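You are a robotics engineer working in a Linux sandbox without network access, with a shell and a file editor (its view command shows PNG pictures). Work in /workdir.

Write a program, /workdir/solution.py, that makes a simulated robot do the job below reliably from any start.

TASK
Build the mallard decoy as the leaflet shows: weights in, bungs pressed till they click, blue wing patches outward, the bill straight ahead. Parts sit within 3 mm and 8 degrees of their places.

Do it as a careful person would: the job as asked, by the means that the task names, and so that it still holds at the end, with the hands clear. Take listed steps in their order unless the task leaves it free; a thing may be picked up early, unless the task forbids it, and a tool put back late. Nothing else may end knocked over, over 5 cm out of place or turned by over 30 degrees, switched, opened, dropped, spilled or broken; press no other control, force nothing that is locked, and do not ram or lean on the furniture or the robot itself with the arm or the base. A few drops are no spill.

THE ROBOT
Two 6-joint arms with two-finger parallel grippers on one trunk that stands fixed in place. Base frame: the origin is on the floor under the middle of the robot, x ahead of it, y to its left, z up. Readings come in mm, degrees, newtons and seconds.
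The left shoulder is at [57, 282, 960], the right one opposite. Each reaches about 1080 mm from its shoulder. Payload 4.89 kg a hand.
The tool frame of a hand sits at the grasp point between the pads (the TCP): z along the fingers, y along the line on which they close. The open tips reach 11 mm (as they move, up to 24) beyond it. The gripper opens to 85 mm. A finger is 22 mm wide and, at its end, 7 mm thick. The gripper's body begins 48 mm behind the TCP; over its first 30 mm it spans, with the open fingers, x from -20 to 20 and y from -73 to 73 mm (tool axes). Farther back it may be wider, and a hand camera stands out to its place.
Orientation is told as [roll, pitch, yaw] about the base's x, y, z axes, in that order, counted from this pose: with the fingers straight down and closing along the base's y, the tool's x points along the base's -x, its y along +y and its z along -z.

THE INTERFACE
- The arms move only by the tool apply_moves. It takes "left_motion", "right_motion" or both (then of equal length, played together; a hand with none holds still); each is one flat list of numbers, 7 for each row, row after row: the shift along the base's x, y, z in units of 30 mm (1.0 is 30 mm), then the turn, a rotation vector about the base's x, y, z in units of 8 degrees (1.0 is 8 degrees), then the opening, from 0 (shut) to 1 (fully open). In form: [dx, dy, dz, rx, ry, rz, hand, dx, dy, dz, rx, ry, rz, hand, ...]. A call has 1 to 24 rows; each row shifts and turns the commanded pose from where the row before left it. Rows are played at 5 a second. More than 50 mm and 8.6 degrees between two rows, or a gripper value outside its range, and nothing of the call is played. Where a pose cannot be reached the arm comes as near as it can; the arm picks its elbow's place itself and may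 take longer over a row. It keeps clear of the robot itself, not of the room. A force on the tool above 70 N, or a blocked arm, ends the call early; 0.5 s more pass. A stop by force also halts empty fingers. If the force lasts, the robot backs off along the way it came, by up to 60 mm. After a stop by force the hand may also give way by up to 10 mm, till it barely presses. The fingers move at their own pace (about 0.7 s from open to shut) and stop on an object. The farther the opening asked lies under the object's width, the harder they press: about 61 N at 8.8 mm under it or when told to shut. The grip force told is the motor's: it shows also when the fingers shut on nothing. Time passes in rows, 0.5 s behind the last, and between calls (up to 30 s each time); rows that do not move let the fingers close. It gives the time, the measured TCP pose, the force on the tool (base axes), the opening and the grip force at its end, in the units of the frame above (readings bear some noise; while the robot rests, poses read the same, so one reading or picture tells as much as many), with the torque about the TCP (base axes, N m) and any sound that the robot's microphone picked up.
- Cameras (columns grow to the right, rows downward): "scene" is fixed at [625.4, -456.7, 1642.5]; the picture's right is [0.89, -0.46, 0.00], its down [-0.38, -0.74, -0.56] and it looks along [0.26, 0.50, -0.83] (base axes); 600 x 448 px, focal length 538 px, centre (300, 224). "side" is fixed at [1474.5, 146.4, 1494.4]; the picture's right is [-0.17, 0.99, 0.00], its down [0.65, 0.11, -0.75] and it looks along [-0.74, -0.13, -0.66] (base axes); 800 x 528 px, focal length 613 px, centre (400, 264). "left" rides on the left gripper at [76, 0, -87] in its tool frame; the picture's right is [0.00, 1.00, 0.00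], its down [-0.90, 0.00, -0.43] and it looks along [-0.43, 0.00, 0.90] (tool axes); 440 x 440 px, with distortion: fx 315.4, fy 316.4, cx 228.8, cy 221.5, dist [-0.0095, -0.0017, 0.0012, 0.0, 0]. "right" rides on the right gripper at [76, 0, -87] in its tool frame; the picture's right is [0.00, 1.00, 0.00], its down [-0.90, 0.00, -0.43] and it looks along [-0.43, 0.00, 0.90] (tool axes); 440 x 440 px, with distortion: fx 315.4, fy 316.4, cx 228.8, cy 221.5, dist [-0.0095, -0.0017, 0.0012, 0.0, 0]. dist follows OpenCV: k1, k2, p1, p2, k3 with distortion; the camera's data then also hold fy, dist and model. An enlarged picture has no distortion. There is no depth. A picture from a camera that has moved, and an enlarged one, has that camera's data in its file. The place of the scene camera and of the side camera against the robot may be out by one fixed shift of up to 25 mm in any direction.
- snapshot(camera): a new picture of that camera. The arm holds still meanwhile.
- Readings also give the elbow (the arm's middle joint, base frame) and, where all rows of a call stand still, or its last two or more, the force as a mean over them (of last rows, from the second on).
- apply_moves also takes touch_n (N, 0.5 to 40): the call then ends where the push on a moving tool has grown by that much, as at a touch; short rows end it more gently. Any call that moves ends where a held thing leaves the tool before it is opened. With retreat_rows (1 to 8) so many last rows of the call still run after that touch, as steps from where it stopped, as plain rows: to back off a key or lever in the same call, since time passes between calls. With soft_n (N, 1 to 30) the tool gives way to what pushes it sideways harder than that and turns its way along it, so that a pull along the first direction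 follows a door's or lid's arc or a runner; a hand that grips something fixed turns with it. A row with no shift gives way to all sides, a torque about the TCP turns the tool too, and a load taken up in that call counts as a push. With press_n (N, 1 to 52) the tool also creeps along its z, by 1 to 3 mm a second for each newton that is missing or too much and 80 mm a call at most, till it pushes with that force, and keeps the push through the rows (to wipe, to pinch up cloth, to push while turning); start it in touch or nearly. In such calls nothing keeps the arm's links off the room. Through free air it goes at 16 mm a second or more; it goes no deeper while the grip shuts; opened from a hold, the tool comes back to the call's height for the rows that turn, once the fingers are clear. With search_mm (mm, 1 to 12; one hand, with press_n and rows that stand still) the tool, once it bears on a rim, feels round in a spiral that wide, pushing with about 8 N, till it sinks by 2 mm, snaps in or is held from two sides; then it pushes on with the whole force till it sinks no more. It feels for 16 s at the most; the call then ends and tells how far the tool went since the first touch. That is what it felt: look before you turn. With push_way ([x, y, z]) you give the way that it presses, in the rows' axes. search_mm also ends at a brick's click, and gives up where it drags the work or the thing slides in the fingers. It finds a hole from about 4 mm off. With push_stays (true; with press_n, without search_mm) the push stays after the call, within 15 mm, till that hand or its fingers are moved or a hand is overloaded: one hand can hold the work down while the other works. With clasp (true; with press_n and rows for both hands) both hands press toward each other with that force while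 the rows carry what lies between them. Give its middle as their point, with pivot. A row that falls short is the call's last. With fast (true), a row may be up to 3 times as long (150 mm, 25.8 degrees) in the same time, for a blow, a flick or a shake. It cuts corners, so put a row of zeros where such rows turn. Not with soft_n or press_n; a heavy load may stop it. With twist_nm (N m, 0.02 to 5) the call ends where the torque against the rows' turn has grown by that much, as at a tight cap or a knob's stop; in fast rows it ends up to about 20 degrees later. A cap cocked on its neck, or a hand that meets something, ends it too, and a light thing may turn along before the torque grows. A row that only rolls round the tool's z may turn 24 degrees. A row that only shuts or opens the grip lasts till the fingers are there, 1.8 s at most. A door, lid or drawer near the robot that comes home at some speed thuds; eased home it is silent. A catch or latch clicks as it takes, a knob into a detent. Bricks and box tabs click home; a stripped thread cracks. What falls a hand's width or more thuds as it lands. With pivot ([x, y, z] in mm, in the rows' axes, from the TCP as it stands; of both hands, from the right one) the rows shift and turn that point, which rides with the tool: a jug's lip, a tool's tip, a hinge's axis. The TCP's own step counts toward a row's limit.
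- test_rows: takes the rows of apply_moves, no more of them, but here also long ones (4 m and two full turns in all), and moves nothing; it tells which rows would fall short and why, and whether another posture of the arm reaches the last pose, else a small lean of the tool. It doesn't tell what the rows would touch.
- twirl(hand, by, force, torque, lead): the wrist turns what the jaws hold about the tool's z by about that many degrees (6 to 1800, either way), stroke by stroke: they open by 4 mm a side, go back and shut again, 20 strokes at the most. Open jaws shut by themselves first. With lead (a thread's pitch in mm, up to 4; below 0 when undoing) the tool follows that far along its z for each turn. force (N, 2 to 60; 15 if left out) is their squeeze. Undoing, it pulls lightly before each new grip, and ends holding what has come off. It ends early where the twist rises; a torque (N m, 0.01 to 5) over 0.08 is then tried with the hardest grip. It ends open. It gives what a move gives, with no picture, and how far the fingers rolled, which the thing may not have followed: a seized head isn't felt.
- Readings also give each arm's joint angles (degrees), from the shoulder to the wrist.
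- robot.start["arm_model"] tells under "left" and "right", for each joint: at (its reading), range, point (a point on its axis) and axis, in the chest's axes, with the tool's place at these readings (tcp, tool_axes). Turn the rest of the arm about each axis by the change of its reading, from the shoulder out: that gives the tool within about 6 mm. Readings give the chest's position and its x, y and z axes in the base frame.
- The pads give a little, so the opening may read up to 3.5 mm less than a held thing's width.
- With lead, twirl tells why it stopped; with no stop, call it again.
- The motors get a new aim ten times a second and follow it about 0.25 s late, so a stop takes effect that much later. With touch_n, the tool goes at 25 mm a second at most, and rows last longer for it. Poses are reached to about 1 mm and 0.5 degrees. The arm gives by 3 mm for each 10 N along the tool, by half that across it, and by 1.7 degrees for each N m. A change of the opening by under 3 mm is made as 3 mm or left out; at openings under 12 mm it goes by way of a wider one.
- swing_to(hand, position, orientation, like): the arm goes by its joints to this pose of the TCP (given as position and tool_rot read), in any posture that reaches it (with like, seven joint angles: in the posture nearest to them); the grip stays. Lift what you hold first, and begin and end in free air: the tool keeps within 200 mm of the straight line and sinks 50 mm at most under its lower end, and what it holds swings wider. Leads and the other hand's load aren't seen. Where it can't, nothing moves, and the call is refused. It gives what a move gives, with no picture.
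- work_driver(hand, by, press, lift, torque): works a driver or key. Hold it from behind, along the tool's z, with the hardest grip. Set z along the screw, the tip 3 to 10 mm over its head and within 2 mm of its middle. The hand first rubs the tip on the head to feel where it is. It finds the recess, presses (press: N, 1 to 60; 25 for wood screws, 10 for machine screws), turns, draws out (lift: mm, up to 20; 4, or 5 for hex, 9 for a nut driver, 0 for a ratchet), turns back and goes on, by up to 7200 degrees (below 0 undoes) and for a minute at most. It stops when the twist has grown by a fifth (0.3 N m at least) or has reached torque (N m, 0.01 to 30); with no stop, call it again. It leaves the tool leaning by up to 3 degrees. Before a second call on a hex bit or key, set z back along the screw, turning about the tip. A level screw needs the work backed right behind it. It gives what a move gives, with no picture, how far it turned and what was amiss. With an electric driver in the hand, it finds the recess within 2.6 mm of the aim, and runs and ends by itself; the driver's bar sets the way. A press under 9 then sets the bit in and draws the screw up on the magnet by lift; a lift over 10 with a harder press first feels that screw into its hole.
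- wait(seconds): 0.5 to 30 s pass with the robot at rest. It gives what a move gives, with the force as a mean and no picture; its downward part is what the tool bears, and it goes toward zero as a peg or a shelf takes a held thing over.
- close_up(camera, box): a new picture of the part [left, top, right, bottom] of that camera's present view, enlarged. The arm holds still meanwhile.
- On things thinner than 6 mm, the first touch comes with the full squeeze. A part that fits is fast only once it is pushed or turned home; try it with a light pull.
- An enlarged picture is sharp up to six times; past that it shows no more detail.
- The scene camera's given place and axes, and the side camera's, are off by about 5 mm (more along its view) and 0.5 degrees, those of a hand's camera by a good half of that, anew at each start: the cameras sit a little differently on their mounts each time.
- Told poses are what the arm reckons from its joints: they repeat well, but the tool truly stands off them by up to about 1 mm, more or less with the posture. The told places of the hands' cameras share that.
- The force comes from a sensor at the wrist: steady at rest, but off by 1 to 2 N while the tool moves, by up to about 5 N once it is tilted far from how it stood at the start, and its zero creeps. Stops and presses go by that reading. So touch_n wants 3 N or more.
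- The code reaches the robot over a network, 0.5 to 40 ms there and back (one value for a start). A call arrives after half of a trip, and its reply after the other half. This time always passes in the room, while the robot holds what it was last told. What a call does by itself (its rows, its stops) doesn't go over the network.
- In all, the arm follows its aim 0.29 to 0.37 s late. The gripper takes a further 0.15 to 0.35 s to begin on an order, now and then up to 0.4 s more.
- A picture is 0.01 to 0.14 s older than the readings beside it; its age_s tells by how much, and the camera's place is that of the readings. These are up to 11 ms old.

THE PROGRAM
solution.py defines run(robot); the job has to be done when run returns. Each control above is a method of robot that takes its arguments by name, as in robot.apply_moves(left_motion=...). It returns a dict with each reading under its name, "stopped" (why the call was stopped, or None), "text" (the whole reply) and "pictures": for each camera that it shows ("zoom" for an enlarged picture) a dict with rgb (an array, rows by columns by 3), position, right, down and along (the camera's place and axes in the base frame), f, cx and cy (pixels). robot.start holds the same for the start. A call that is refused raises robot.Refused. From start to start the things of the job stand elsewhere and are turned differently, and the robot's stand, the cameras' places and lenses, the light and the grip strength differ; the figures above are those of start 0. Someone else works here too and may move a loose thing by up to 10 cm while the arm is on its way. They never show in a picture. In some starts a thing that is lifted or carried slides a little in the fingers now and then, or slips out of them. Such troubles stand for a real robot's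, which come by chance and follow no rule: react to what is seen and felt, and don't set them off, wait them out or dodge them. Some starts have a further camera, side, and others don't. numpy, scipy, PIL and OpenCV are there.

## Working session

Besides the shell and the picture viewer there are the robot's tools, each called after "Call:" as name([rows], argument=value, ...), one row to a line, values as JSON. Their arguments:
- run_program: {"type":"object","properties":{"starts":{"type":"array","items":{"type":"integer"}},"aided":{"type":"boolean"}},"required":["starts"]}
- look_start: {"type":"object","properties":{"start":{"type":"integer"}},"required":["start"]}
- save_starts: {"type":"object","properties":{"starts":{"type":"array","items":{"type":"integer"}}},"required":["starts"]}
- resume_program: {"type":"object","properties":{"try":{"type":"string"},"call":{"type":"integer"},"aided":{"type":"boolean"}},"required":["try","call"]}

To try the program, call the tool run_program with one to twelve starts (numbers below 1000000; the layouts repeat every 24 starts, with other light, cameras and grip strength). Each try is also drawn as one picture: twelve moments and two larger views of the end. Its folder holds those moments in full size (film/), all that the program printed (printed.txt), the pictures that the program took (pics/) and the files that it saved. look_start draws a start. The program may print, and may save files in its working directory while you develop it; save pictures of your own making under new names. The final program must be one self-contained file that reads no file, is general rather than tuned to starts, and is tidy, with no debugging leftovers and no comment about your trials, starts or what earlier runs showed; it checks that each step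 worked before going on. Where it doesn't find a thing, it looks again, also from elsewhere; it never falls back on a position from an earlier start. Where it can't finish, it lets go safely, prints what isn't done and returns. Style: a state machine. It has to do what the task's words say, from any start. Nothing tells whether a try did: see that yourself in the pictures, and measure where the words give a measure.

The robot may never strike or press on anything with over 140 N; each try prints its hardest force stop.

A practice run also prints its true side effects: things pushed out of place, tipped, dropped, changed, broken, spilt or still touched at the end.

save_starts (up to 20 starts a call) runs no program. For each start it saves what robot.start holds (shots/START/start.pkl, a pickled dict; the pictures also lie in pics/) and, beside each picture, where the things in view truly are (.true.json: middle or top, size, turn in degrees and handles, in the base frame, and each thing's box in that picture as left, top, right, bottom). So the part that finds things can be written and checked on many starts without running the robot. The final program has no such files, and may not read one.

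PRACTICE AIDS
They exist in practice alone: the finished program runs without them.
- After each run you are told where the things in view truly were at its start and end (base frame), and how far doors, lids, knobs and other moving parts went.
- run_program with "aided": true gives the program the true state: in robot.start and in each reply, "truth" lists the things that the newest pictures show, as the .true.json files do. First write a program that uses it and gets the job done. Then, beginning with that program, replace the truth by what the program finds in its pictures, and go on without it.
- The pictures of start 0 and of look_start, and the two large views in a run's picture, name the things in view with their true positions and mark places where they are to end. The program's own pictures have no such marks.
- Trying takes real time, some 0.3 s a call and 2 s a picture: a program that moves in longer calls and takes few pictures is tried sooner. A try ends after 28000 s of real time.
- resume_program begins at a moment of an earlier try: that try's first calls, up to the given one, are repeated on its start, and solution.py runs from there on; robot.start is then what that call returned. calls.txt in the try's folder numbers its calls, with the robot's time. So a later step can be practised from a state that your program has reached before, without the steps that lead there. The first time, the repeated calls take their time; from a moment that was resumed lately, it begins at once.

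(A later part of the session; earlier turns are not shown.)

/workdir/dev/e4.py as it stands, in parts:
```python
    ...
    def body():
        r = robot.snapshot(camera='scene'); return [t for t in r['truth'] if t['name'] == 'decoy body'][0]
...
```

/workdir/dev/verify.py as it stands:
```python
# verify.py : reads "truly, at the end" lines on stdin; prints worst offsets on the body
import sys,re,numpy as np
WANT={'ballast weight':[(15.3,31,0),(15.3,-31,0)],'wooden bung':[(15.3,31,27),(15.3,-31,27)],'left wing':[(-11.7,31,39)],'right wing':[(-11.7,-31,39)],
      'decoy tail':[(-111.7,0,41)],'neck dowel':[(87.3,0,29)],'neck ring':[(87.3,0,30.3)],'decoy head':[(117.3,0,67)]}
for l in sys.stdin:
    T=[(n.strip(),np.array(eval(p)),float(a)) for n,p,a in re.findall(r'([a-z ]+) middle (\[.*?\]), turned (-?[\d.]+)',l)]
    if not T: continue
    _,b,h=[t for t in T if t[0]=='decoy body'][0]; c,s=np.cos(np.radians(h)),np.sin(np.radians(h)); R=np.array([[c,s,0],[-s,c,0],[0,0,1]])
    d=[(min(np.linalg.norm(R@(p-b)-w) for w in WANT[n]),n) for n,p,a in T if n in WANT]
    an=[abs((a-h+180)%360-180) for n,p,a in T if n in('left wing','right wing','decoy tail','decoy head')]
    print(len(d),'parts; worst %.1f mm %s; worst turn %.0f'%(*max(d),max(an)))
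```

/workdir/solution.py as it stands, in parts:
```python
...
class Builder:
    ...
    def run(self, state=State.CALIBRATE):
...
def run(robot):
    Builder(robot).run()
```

View /workdir/runs/029_start246/film.png

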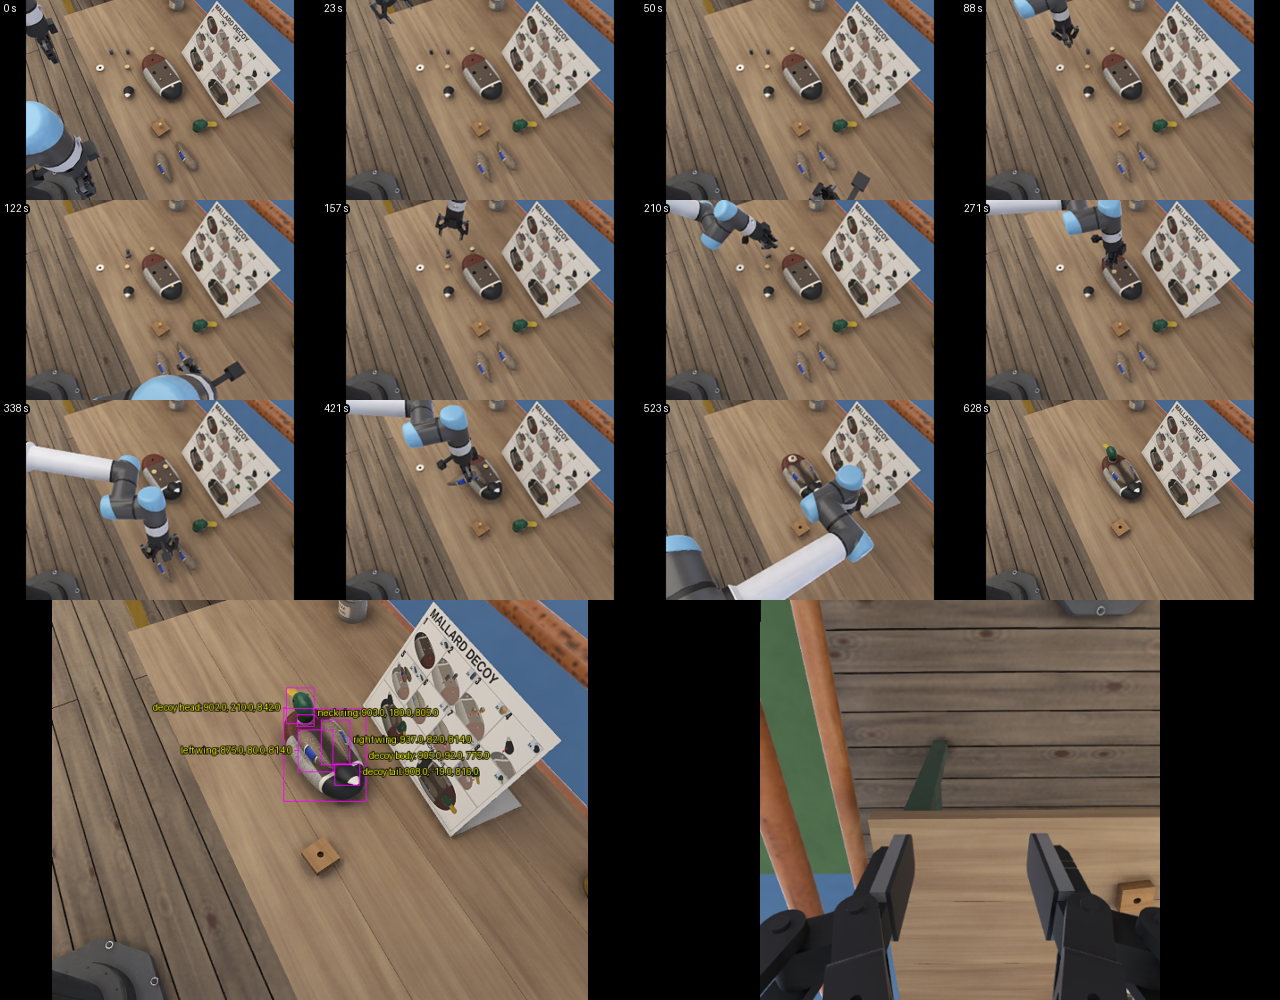

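Call:
run_program(starts=[252,253,254,255,256,257,258,259,260,261,262,263])

```text
start 252: the program ran to its end; ended at 512 s after 264 calls; force stops 0; side effects: none; picture: runs/030_start252/film.png
truly, at the start (base frame, mm): decoy body middle [915.0, 104.0, 775.0], turned -114.0 degrees; ballast weight middle [647.0, 108.0, 755.0], turned 0.0 degrees; left wing middle [675.0, -299.0, 754.0], turned 129.0 degrees; ballast weight middle [709.0, 256.0, 755.0], turned 48.0 degrees; right wing middle [832.0, -299.0, 754.0], turned 86.0 degrees; decoy tail middle [716.0, 102.0, 756.0], turned -152.0 degrees; neck dowel middle [686.0, -32.0, 771.0], turned -87.0 degrees; neck ring middle [917.0, 368.0, 744.0], turned -6.0 degrees; decoy head middle [988.0, -152.0, 772.0], turned -3.0 degrees; wooden bung middle [797.0, 334.0, 749.0], turned 93.0 degrees; wooden bung middle [669.0, 318.0, 749.0], turned -56.0 degrees; dowel block middle [686.0, -32.0, 750.0], turned -87.0 degrees
truly, at the end (base frame, mm): decoy body middle [915.0, 104.0, 775.0], turned -114.0 degrees; ballast weight middle [880.0, 102.0, 775.0], turned -92.0 degrees; left wing middle [948.0, 102.0, 814.0], turned -114.0 degrees; ballast weight middle [937.0, 78.0, 775.0], turned 145.0 degrees; right wing middle [892.0, 127.0, 814.0], turned -114.0 degrees; decoy tail middle [961.0, 206.0, 816.0], turned -114.0 degrees; neck dowel middle [880.0, 24.0, 804.0], turned -147.0 degrees; neck ring middle [880.0, 25.0, 805.0], turned 80.0 degrees; decoy head middle [867.0, -2.0, 842.0], turned -115.0 degrees; wooden bung middle [880.0, 103.0, 802.0], turned 92.0 degrees; wooden bung middle [937.0, 77.0, 802.0], turned 50.0 degrees
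The decoy is built.

start 253: the program ran to its end; ended at 445 s after 249 calls; force stops 0; side effects: none; picture: runs/030_start253/film.png
truly, at the start (base frame, mm): decoy body middle [936.0, 62.0, 775.0], turned -103.0 degrees; ballast weight middle [731.0, 426.0, 755.0], turned 73.0 degrees; left wing middle [703.0, -83.0, 754.0], turned -171.0 degrees; ballast weight middle [760.0, 296.0, 755.0], turned -159.0 degrees; right wing middle [745.0, -341.0, 754.0], turned 18.0 degrees; decoy tail middle [888.0, 348.0, 756.0], turned -177.0 degrees; neck dowel middle [743.0, 20.0, 771.0], turned -109.0 degrees; neck ring middle [701.0, 358.0, 744.0], turned -43.0 degrees; decoy head middle [860.0, -211.0, 772.0], turned -55.0 degrees; wooden bung middle [895.0, 279.0, 749.0], turned -47.0 degrees; wooden bung middle [683.0, 295.0, 749.0], turned -162.0 degrees
truly, at the end (base frame, mm): decoy body middle [936.0, 63.0, 775.0], turned -103.0 degrees; ballast weight middle [962.0, 40.0, 775.0], turned -21.0 degrees; left wing middle [968.0, 67.0, 814.0], turned -104.0 degrees; ballast weight middle [901.0, 55.0, 775.0], turned 57.0 degrees; right wing middle [908.0, 81.0, 814.0], turned -103.0 degrees; decoy tail middle [961.0, 172.0, 816.0], turned -103.0 degrees; neck dowel middle [915.0, -23.0, 804.0], turned 18.0 degrees; neck ring middle [916.0, -23.0, 805.0], turned 164.0 degrees; decoy head middle [909.0, -52.0, 842.0], turned -104.0 degrees; wooden bung middle [962.0, 41.0, 802.0], turned 15.0 degrees; wooden bung middle [902.0, 55.0, 802.0], turned -145.0 degrees
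The decoy is built.

start 254: the program ran to its end; ended at 483 s after 251 calls; force stops 0; side effects: none; picture: runs/030_start254/film.png
truly, at the start (base frame, mm): decoy body middle [827.0, 32.0, 775.0], turned -168.0 degrees; ballast weight middle [801.0, 414.0, 755.0], turned 14.0 degrees; left wing middle [744.0, -417.0, 754.0], turned 16.0 degrees; ballast weight middle [1015.0, 166.0, 755.0], turned 150.0 degrees; right wing middle [892.0, -390.0, 754.0], turned 137.0 degrees; decoy tail middle [786.0, 292.0, 756.0], turned -65.0 degrees; neck dowel middle [841.0, -253.0, 771.0], turned -65.0 degrees; neck ring middle [893.0, 272.0, 744.0], turned -17.0 degrees; decoy head middle [971.0, -235.0, 772.0], turned -52.0 degrees; wooden bung middle [1020.0, 103.0, 749.0], turned -175.0 degrees; wooden bung middle [712.0, 234.0, 749.0], turned -25.0 degrees; dowel block middle [841.0, -253.0, 750.0], turned -65.0 degrees
truly, at the end (base frame, mm): decoy body middle [827.0, 32.0, 775.0], turned -168.0 degrees; ballast weight middle [818.0, -1.0, 775.0], turned -108.0 degrees; left wing middle [845.0, 4.0, 814.0], turned -168.0 degrees; ballast weight middle [805.0, 60.0, 775.0], turned -125.0 degrees; right wing middle [832.0, 65.0, 814.0], turned -168.0 degrees; decoy tail middle [937.0, 56.0, 816.0], turned -168.0 degrees; neck dowel middle [742.0, 14.0, 804.0], turned -65.0 degrees; neck ring middle [742.0, 14.0, 805.0], turned -114.0 degrees; decoy head middle [712.0, 8.0, 842.0], turned -168.0 degrees; wooden bung middle [805.0, 60.0, 802.0], turned -170.0 degrees; wooden bung middle [818.0, -1.0, 802.0], turned 40.0 degrees
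The decoy is built.

start 255: the program ran to its end; ended at 511 s after 266 calls; force stops 0; side effects: none; picture: runs/030_start255/film.png
truly, at the start (base frame, mm): decoy body middle [928.0, 102.0, 775.0], turned 104.0 degrees; ballast weight middle [1085.0, 237.0, 755.0], turned -3.0 degrees; left wing middle [759.0, -291.0, 754.0], turned -138.0 degrees; ballast weight middle [794.0, 245.0, 755.0], turned -160.0 degrees; right wing middle [921.0, -124.0, 754.0], turned 159.0 degrees; decoy tail middle [950.0, 331.0, 756.0], turned -92.0 degrees; neck dowel middle [750.0, -134.0, 771.0], turned -66.0 degrees; neck ring middle [732.0, 356.0, 744.0], turned -152.0 degrees; decoy head middle [902.0, -222.0, 772.0], turned 10.0 degrees; wooden bung middle [768.0, 120.0, 749.0], turned -2.0 degrees; wooden bung middle [723.0, -36.0, 749.0], turned -77.0 degrees; dowel block middle [750.0, -134.0, 750.0], turned -66.0 degrees
truly, at the end (base frame, mm): decoy body middle [928.0, 102.0, 775.0], turned 104.0 degrees; ballast weight middle [953.0, 125.0, 775.0], turned 14.0 degrees; left wing middle [900.0, 84.0, 814.0], turned 105.0 degrees; ballast weight middle [893.0, 110.0, 775.0], turned -161.0 degrees; right wing middle [961.0, 99.0, 814.0], turned 104.0 degrees; decoy tail middle [955.0, -6.0, 816.0], turned 104.0 degrees; neck dowel middle [906.0, 187.0, 804.0], turned 103.0 degrees; neck ring middle [907.0, 187.0, 805.0], turned 1.0 degrees; decoy head middle [899.0, 215.0, 842.0], turned 105.0 degrees; wooden bung middle [894.0, 110.0, 802.0], turned 104.0 degrees; wooden bung middle [954.0, 125.0, 802.0], turned -60.0 degrees
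The decoy is built.

start 256: the program ran to its end; ended at 646 s after 327 calls; force stops 0; side effects: none; picture: runs/030_start256/film.png
truly, at the start (base frame, mm): decoy body middle [916.0, -98.0, 775.0], turned -98.0 degrees; ballast weight middle [774.0, 161.0, 755.0], turned 92.0 degrees; left wing middle [685.0, -326.0, 754.0], turned 70.0 degrees; ballast weight middle [746.0, -51.0, 755.0], turned -141.0 degrees; right wing middle [851.0, -332.0, 754.0], turned 135.0 degrees; decoy tail middle [988.0, 231.0, 756.0], turned -155.0 degrees; neck dowel middle [693.0, -162.0, 771.0], turned -102.0 degrees; neck ring middle [777.0, 228.0, 744.0], turned 152.0 degrees; decoy head middle [954.0, -331.0, 772.0], turned 87.0 degrees; wooden bung middle [691.0, -49.0, 749.0], turned -92.0 degrees; wooden bung middle [699.0, 95.0, 749.0], turned -66.0 degrees; dowel block middle [693.0, -162.0, 750.0], turned -102.0 degrees
truly, at the end (base frame, mm): decoy body middle [916.0, -98.0, 775.0], turned -98.0 degrees; ballast weight middle [883.0, -109.0, 775.0], turned 99.0 degrees; left wing middle [949.0, -92.0, 814.0], turned -98.0 degrees; ballast weight middle [945.0, -118.0, 775.0], turned 97.0 degrees; right wing middle [888.0, -83.0, 814.0], turned -98.0 degrees; decoy tail middle [932.0, 12.0, 816.0], turned -98.0 degrees; neck dowel middle [904.0, -185.0, 804.0], turned 38.0 degrees; neck ring middle [905.0, -185.0, 805.0], turned 38.0 degrees; decoy head middle [900.0, -214.0, 842.0], turned -98.0 degrees; wooden bung middle [945.0, -118.0, 802.0], turned -9.0 degrees; wooden bung middle [883.0, -109.0, 802.0], turned 19.0 degrees
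The bung has slipped out of the right hand.
The decoy is built.

start 257: the program ran to its end; ended at 478 s after 245 calls; force stops 0; side effects: none; picture: runs/030_start257/film.png
truly, at the start (base frame, mm): decoy body middle [885.0, -31.0, 775.0], turned -69.0 degrees; ballast weight middle [728.0, -96.0, 755.0], turned 174.0 degrees; left wing middle [705.0, -368.0, 754.0], turned -73.0 degrees; ballast weight middle [740.0, 248.0, 755.0], turned -149.0 degrees; right wing middle [934.0, -270.0, 754.0], turned 94.0 degrees; decoy tail middle [863.0, 322.0, 756.0], turned -19.0 degrees; neck dowel middle [700.0, -204.0, 771.0], turned -105.0 degrees; neck ring middle [876.0, 244.0, 744.0], turned 24.0 degrees; decoy head middle [1057.0, -271.0, 772.0], turned 52.0 degrees; wooden bung middle [735.0, 173.0, 749.0], turned -139.0 degrees; wooden bung middle [676.0, 141.0, 749.0], turned 120.0 degrees
truly, at the end (base frame, mm): decoy body middle [884.0, -32.0, 775.0], turned -69.0 degrees; ballast weight middle [919.0, -36.0, 775.0], turned 127.0 degrees; left wing middle [910.0, -11.0, 814.0], turned -69.0 degrees; ballast weight middle [860.0, -57.0, 775.0], turned 60.0 degrees; right wing middle [852.0, -33.0, 814.0], turned -69.0 degrees; decoy tail middle [845.0, 72.0, 816.0], turned -70.0 degrees; neck ring middle [916.0, -114.0, 805.0], turned 67.0 degrees; decoy head middle [925.0, -142.0, 842.0], turned -70.0 degrees; wooden bung middle [861.0, -58.0, 802.0], turned -154.0 degrees; wooden bung middle [919.0, -36.0, 802.0], turned 62.0 degrees
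The decoy is built.

start 258: the program ran to its end; ended at 653 s after 318 calls; force stops 0; side effects: none; picture: runs/030_start258/film.png
truly, at the start (base frame, mm): decoy body middle [911.0, -59.0, 775.0], turned -115.0 degrees; ballast weight middle [799.0, 145.0, 755.0], turned -149.0 degrees; left wing middle [697.0, 8.0, 754.0], turned -12.0 degrees; ballast weight middle [731.0, 204.0, 755.0], turned -99.0 degrees; right wing middle [719.0, -324.0, 754.0], turned 62.0 degrees; decoy tail middle [810.0, 333.0, 756.0], turned 51.0 degrees; neck dowel middle [708.0, -195.0, 771.0], turned -59.0 degrees; neck ring middle [850.0, 230.0, 744.0], turned -125.0 degrees; decoy head middle [963.0, -359.0, 772.0], turned 101.0 degrees; wooden bung middle [716.0, 77.0, 749.0], turned -167.0 degrees; wooden bung middle [918.0, 192.0, 749.0], turned -110.0 degrees; dowel block middle [708.0, -195.0, 750.0], turned -59.0 degrees
truly, at the end (base frame, mm): decoy body middle [910.0, -59.0, 775.0], turned -115.0 degrees; ballast weight middle [876.0, -59.0, 775.0], turned 31.0 degrees; left wing middle [943.0, -61.0, 814.0], turned -115.0 degrees; ballast weight middle [931.0, -86.0, 775.0], turned -91.0 degrees; right wing middle [887.0, -35.0, 814.0], turned -115.0 degrees; decoy tail middle [958.0, 43.0, 816.0], turned -115.0 degrees; neck dowel middle [872.0, -137.0, 804.0], turned -173.0 degrees; neck ring middle [872.0, -137.0, 805.0], turned -39.0 degrees; decoy head middle [859.0, -164.0, 842.0], turned -116.0 degrees; wooden bung middle [931.0, -86.0, 802.0], turned -74.0 degrees; wooden bung middle [875.0, -59.0, 802.0], turned -69.0 degrees
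The weight has slipped out of the right hand.
The decoy is built.

start 259: the program ran to its end; ended at 507 s after 270 calls; force stops 0; side effects: none; picture: runs/030_start259/film.png
truly, at the start (base frame, mm): decoy body middle [874.0, 9.0, 775.0], turned -90.0 degrees; ballast weight middle [716.0, 254.0, 755.0], turned -122.0 degrees; left wing middle [694.0, -233.0, 754.0], turned 15.0 degrees; ballast weight middle [646.0, -60.0, 755.0], turned -59.0 degrees; right wing middle [781.0, -353.0, 754.0], turned 14.0 degrees; decoy tail middle [907.0, 253.0, 756.0], turned -125.0 degrees; neck dowel middle [705.0, -129.0, 771.0], turned -98.0 degrees; neck ring middle [1010.0, -45.0, 744.0], turned -137.0 degrees; decoy head middle [1040.0, -206.0, 772.0], turned 110.0 degrees; wooden bung middle [723.0, 74.0, 749.0], turned 19.0 degrees; wooden bung middle [670.0, 5.0, 749.0], turned -99.0 degrees; dowel block middle [705.0, -129.0, 750.0], turned -98.0 degrees
truly, at the end (base frame, mm): decoy body middle [874.0, 9.0, 775.0], turned -90.0 degrees; ballast weight middle [842.0, -6.0, 775.0], turned 79.0 degrees; left wing middle [905.0, 21.0, 814.0], turned -90.0 degrees; ballast weight middle [904.0, -6.0, 775.0], turned 61.0 degrees; right wing middle [843.0, 21.0, 814.0], turned -91.0 degrees; decoy tail middle [874.0, 122.0, 816.0], turned -90.0 degrees; neck dowel middle [874.0, -78.0, 804.0], turned -135.0 degrees; neck ring middle [874.0, -77.0, 806.0], turned 179.0 degrees; decoy head middle [873.0, -107.0, 842.0], turned -90.0 degrees; wooden bung middle [905.0, -6.0, 802.0], turned 101.0 degrees; wooden bung middle [843.0, -6.0, 802.0], turned -16.0 degrees
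The decoy is built.

start 260: the program ran to its end; ended at 546 s after 272 calls; force stops 0; side effects: none; picture: runs/030_start260/film.png
truly, at the start (base frame, mm): decoy body middle [829.0, 118.0, 775.0], turned -92.0 degrees; ballast weight middle [961.0, 225.0, 755.0], turned 116.0 degrees; left wing middle [987.0, -45.0, 754.0], turned 70.0 degrees; ballast weight middle [1026.0, 145.0, 755.0], turned 144.0 degrees; right wing middle [900.0, -215.0, 754.0], turned -119.0 degrees; decoy tail middle [887.0, 304.0, 756.0], turned 0.0 degrees; neck dowel middle [778.0, -162.0, 771.0], turned -109.0 degrees; neck ring middle [794.0, 374.0, 744.0], turned 166.0 degrees; decoy head middle [738.0, -282.0, 772.0], turned 138.0 degrees; wooden bung middle [676.0, 65.0, 749.0], turned 164.0 degrees; wooden bung middle [725.0, 379.0, 749.0], turned 128.0 degrees; dowel block middle [778.0, -162.0, 750.0], turned -109.0 degrees
truly, at the end (base frame, mm): decoy body middle [828.0, 117.0, 775.0], turned -93.0 degrees; ballast weight middle [858.0, 101.0, 775.0], turned 38.0 degrees; left wing middle [860.0, 128.0, 814.0], turned -93.0 degrees; ballast weight middle [797.0, 104.0, 775.0], turned 43.0 degrees; right wing middle [798.0, 130.0, 814.0], turned -93.0 degrees; decoy tail middle [833.0, 229.0, 816.0], turned -93.0 degrees; neck dowel middle [825.0, 30.0, 804.0], turned -49.0 degrees; neck ring middle [825.0, 30.0, 805.0], turned -46.0 degrees; decoy head middle [825.0, 0.0, 842.0], turned -91.0 degrees; wooden bung middle [797.0, 103.0, 802.0], turned 18.0 degrees; wooden bung middle [859.0, 100.0, 802.0], turned -101.0 degrees
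The decoy is built.

start 261: the program ran to its end; ended at 539 s after 269 calls; force stops 0; side effects: none; picture: runs/030_start261/film.png
truly, at the start (base frame, mm): decoy body middle [883.0, 112.0, 775.0], turned 115.0 degrees; ballast weight middle [647.0, -10.0, 755.0], turned -27.0 degrees; left wing middle [751.0, -224.0, 754.0], turned -59.0 degrees; ballast weight middle [708.0, 340.0, 755.0], turned 35.0 degrees; right wing middle [1100.0, -224.0, 754.0], turned -111.0 degrees; decoy tail middle [961.0, 317.0, 756.0], turned -180.0 degrees; neck dowel middle [706.0, -96.0, 771.0], turned -99.0 degrees; neck ring middle [703.0, 85.0, 744.0], turned 82.0 degrees; decoy head middle [899.0, -132.0, 772.0], turned 89.0 degrees; wooden bung middle [647.0, 98.0, 749.0], turned 159.0 degrees; wooden bung middle [717.0, 269.0, 749.0], turned -50.0 degrees; dowel block middle [706.0, -96.0, 750.0], turned -99.0 degrees
truly, at the end (base frame, mm): decoy body middle [883.0, 112.0, 775.0], turned 115.0 degrees; left wing middle [861.0, 88.0, 814.0], turned 115.0 degrees; ballast weight middle [849.0, 113.0, 775.0], turned 5.0 degrees; right wing middle [917.0, 115.0, 814.0], turned 115.0 degrees; decoy tail middle [931.0, 11.0, 816.0], turned 115.0 degrees; neck ring middle [846.0, 191.0, 805.0], turned 3.0 degrees; decoy head middle [833.0, 218.0, 842.0], turned 115.0 degrees; wooden bung middle [849.0, 113.0, 802.0], turned 20.0 degrees; wooden bung middle [905.0, 139.0, 802.0], turned 59.0 degrees
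The decoy is built.

start 262: the program ran to its end; ended at 544 s after 279 calls; force stops 0; side effects: none; picture: runs/030_start262/film.png
truly, at the start (base frame, mm): decoy body middle [945.0, 24.0, 775.0], turned 95.0 degrees; ballast weight middle [825.0, 80.0, 755.0], turned 143.0 degrees; left wing middle [684.0, -382.0, 754.0], turned -70.0 degrees; ballast weight middle [700.0, -59.0, 755.0], turned -41.0 degrees; right wing middle [882.0, -280.0, 754.0], turned 38.0 degrees; decoy tail middle [747.0, 112.0, 756.0], turned -11.0 degrees; neck dowel middle [684.0, -165.0, 771.0], turned -96.0 degrees; neck ring middle [826.0, -132.0, 744.0], turned -84.0 degrees; decoy head middle [843.0, -457.0, 772.0], turned -84.0 degrees; wooden bung middle [822.0, -48.0, 749.0], turned 8.0 degrees; wooden bung middle [760.0, 210.0, 749.0], turned 85.0 degrees; dowel block middle [684.0, -165.0, 750.0], turned -96.0 degrees
truly, at the end (base frame, mm): decoy body middle [945.0, 24.0, 775.0], turned 95.0 degrees; ballast weight middle [975.0, 43.0, 775.0], turned 35.0 degrees; left wing middle [916.0, 10.0, 814.0], turned 95.0 degrees; ballast weight middle [913.0, 38.0, 775.0], turned 10.0 degrees; right wing middle [977.0, 15.0, 814.0], turned 94.0 degrees; decoy tail middle [954.0, -88.0, 816.0], turned 95.0 degrees; neck dowel middle [938.0, 112.0, 804.0], turned -132.0 degrees; neck ring middle [938.0, 112.0, 805.0], turned -32.0 degrees; decoy head middle [935.0, 142.0, 842.0], turned 95.0 degrees; wooden bung middle [975.0, 42.0, 802.0], turned 83.0 degrees; wooden bung middle [913.0, 37.0, 802.0], turned 43.0 degrees
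The decoy is built.

start 263: the program ran to its end; ended at 473 s after 251 calls; force stops 0; side effects: none; picture: runs/030_start263/film.png
truly, at the start (base frame, mm): decoy body middle [870.0, 34.0, 775.0], turned -90.0 degrees; ballast weight middle [691.0, 260.0, 755.0], turned -106.0 degrees; left wing middle [770.0, -221.0, 754.0], turned -40.0 degrees; ballast weight middle [706.0, 60.0, 755.0], turned 166.0 degrees; right wing middle [807.0, -342.0, 754.0], turned -174.0 degrees; decoy tail middle [986.0, 343.0, 756.0], turned -78.0 degrees; neck dowel middle [703.0, -34.0, 771.0], turned -81.0 degrees; neck ring middle [900.0, 255.0, 744.0], turned 168.0 degrees; decoy head middle [967.0, -227.0, 772.0], turned -130.0 degrees; wooden bung middle [762.0, 50.0, 749.0], turned 12.0 degrees; wooden bung middle [787.0, 267.0, 749.0], turned 178.0 degrees; dowel block middle [703.0, -34.0, 750.0], turned -81.0 degrees
truly, at the end (base frame, mm): decoy body middle [870.0, 34.0, 775.0], turned -90.0 degrees; ballast weight middle [839.0, 19.0, 775.0], turned -124.0 degrees; left wing middle [901.0, 46.0, 814.0], turned -90.0 degrees; ballast weight middle [901.0, 18.0, 775.0], turned 134.0 degrees; right wing middle [839.0, 46.0, 814.0], turned -90.0 degrees; decoy tail middle [870.0, 146.0, 816.0], turned -90.0 degrees; neck dowel middle [870.0, -54.0, 804.0], turned 32.0 degrees; neck ring middle [870.0, -54.0, 805.0], turned -123.0 degrees; decoy head middle [869.0, -83.0, 842.0], turned -90.0 degrees; wooden bung middle [839.0, 19.0, 802.0], turned -139.0 degrees; wooden bung middle [901.0, 19.0, 802.0], turned 171.0 degrees
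The decoy is built.
```

```bash
cd /workdir && cmp solution.py runs/030_start261/solution.py && echo same; ls runs/030_start261/pics | head -4; ls runs/030_start261/pics | wc -l; cat > /tmp/v.py <<'EOF'
import numpy as np
# body(x,y,h); weights; bungs; left wing(x,y,h); right wing; tail; dowel; ring; head -- heights as told
D={252:((915,104,-114),[(880,102),(937,78)],[(880,103),(937,77)],(948,102,-114),(892,127,-114),(961,206,-114),[(880,24)],(880,25,805),(867,-2,-115)),
253:((936,63,-103),[(962,40),(901,55)],[(962,41),(902,55)],(968,67,-104),(908,81,-103),(961,172,-103),[(915,-23)],(916,-23,805),(909,-52,-104)),
254:((827,32,-168),[(818,-1),(805,60)],[(805,60),(818,-1)],(845,4,-168),(832,65,-168),(937,56,-168),[(742,14)],(742,14,805),(712,8,-168)),
255:((928,102,104),[(953,125),(893,110)],[(894,110),(954,125)],(900,84,105),(961,99,104),(955,-6,104),[(906,187)],(907,187,805),(899,215,105)),
256:((916,-98,-98),[(883,-109),(945,-118)],[(945,-118),(883,-109)],(949,-92,-98),(888,-83,-98),(932,12,-98),[(904,-185)],(905,-185,805),(900,-214,-98)),
257:((884,-32,-69),[(919,-36),(860,-57)],[(861,-58),(919,-36)],(910,-11,-69),(852,-33,-69),(845,72,-70),[],(916,-114,805),(925,-142,-70)),
258:((910,-59,-115),[(876,-59),(931,-86)],[(931,-86),(875,-59)],(943,-61,-115),(887,-35,-115),(958,43,-115),[(872,-137)],(872,-137,805),(859,-164,-116)),
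259:((874,9,-90),[(842,-6),(904,-6)],[(905,-6),(843,-6)],(905,21,-90),(843,21,-91),(874,122,-90),[(874,-78)],(874,-77,806),(873,-107,-90)),
260:((828,117,-93),[(858,101),(797,104)],[(797,103),(859,100)],(860,128,-93),(798,130,-93),(833,229,-93),[(825,30)],(825,30,805),(825,0,-91)),
261:((883,112,115),[(849,113)],[(849,113),(905,139)],(861,88,115),(917,115,115),(931,11,115),[],(846,191,805),(833,218,115)),
262:((945,24,95),[(975,43),(913,38)],[(975,42),(913,37)],(916,10,95),(977,15,94),(954,-88,95),[(938,112)],(938,112,805),(935,142,95)),
263:((870,34,-90),[(839,19),(901,18)],[(839,19),(901,19)],(901,46,-90),(839,46,-90),(870,146,-90),[(870,-54)],(870,-54,805),(869,-83,-90))}
import subprocess
for s,(b,w,g,lw,rw,t,d,r,h) in D.items():
    f=lambda n,p,z,a=0:f"{n} middle [{p[0]}, {p[1]}, {z}], turned {a} degrees"
    L=[f('decoy body',b,775,b[2])]+[f('ballast weight',p,775) for p in w]+[f('wooden bung',p,802) for p in g]+[f('left wing',lw,814,lw[2]),f('right wing',rw,814,rw[2]),f('decoy tail',t,816,t[2])]+[f('neck dowel',p,804) for p in d]+[f('neck ring',r,r[2]),f('decoy head',h,842,h[2])]
    print(s,subprocess.run(['python3','/workdir/dev/verify.py'],input='; '.join(L),text=True,capture_output=True).stdout.strip())
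EOF
python3 /tmp/v.py
cat > /tmp/sheet.py <<'EOF'
import sys,glob,cv2,numpy as np,os
fs=sorted(glob.glob(f'/workdir/runs/{sys.argv[1]}/pics/*.png'))+sorted(glob.glob(f'/workdir/runs/{sys.argv[1]}/pics/*.jpg'))
print(len(fs)); sel=fs[int(sys.argv[2]):int(sys.argv[3])] if len(sys.argv)==4 else [fs[int(a)] for a in sys.argv[2:]]
n=6 if len(sel)>12 else 3; S=250 if n==6 else 480
ims=[cv2.putText(cv2.resize(cv2.imread(f),(S,S)),f'{fs.index(f)} {os.path.basename(f)[:9]}',(3,16),0,.5,(0,255,255),1) for f in sel]
ims+=[0*ims[0]]*(-len(ims)%n)
cv2.imwrite('/tmp/m.png',np.vstack([np.hstack(ims[i:i+n]) for i in range(0,len(ims),n)]))
EOF
python3 /tmp/sheet.py 030_start261 18 36
```

```text
same
000_left.json
000_left.png
000_right.json
000_right.png
176
252 10 parts; worst 1.2 mm decoy head; worst turn 1
253 10 parts; worst 1.7 mm neck dowel; worst turn 1
254 10 parts; worst 1.1 mm decoy tail; worst turn 0
255 10 parts; worst 1.5 mm ballast weight; worst turn 1
256 10 parts; worst 1.4 mm left wing; worst turn 0
257 9 parts; worst 1.6 mm left wing; worst turn 1
258 10 parts; worst 1.9 mm decoy head; worst turn 1
259 10 parts; worst 1.6 mm decoy head; worst turn 1
260 10 parts; worst 3.1 mm decoy head; worst turn 2
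261 8 parts; worst 1.2 mm left wing; worst turn 0
262 10 parts; worst 1.5 mm ballast weight; worst turn 1
263 10 parts; worst 1.0 mm decoy head; worst turn 0
88
```

View /tmp/m.png

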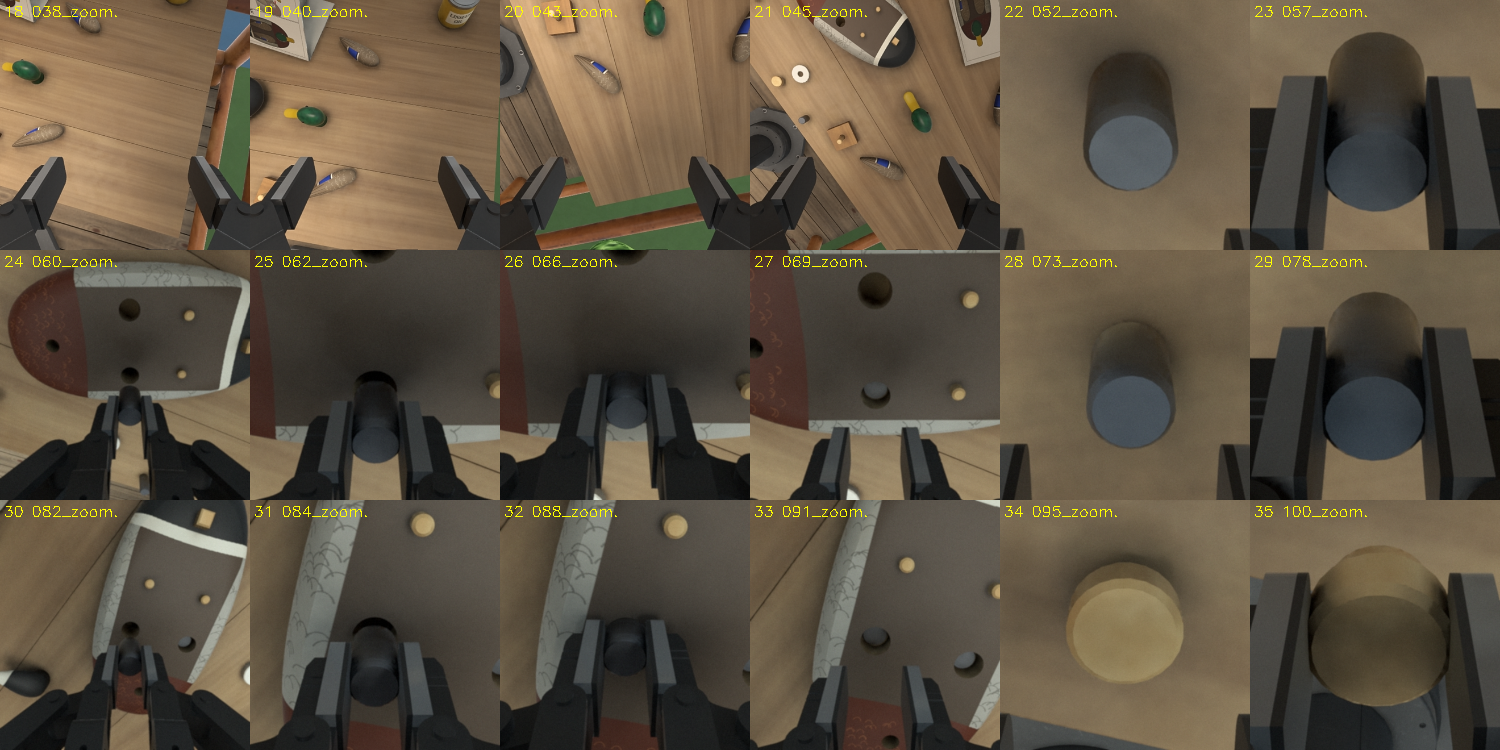

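```bash
cd /workdir && cat > /tmp/w.py <<'EOF'
import numpy as np
from scipy.optimize import least_squares
# start 260: the body's pose from all that is fixed to it, the heading kept within its rounding
obs=[((0,0),(828,117)),((15.3,31),(858,101)),((15.3,-31),(797,104)),((15.3,31),(859,100)),((15.3,-31),(797,103)),((-11.7,31),(860,128)),((-11.7,-31),(798,130)),((-111.7,0),(833,229))]
def at(q,p):
    a=np.radians(q[2]); return q[:2]+np.array([[np.cos(a),-np.sin(a)],[np.sin(a),np.cos(a)]])@p
r=least_squares(lambda q:np.concatenate([at(q,np.array(p))-o for p,o in obs]),[828,117,-93],bounds=([827.5,116.5,-93.5],[828.5,117.5,-92.5]))
print('body',r.x.round(2),'head off',np.linalg.norm(at(r.x,np.array([117.3,0]))-(825,0)).round(2),'dowel off',np.linalg.norm(at(r.x,np.array([87.3,0]))-(825,30)).round(2))
EOF
python3 /tmp/w.py; cat > /tmp/two.py <<'EOF'
import glob,cv2,numpy as np,os
rows=[]
for run,a,b in (('030_start257',-22,-2),('030_start261',-26,-6)):
    fs=sorted(glob.glob(f'/workdir/runs/{run}/pics/*.png'))
    ims=[cv2.putText(cv2.resize(cv2.imread(f),(180,180)),f'{run[-3:]} {os.path.basename(f)[:3]}',(3,14),0,.45,(0,255,255),1) for f in fs[a:b]]
    rows+=[np.hstack(ims[:10]),np.hstack(ims[10:])]
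cv2.imwrite('/tmp/m.png',np.vstack(rows))
EOF
python3 /tmp/two.py
```

```text
body [828.35 117.27 -92.5 ] head off 1.77 dowel off 0.46
```

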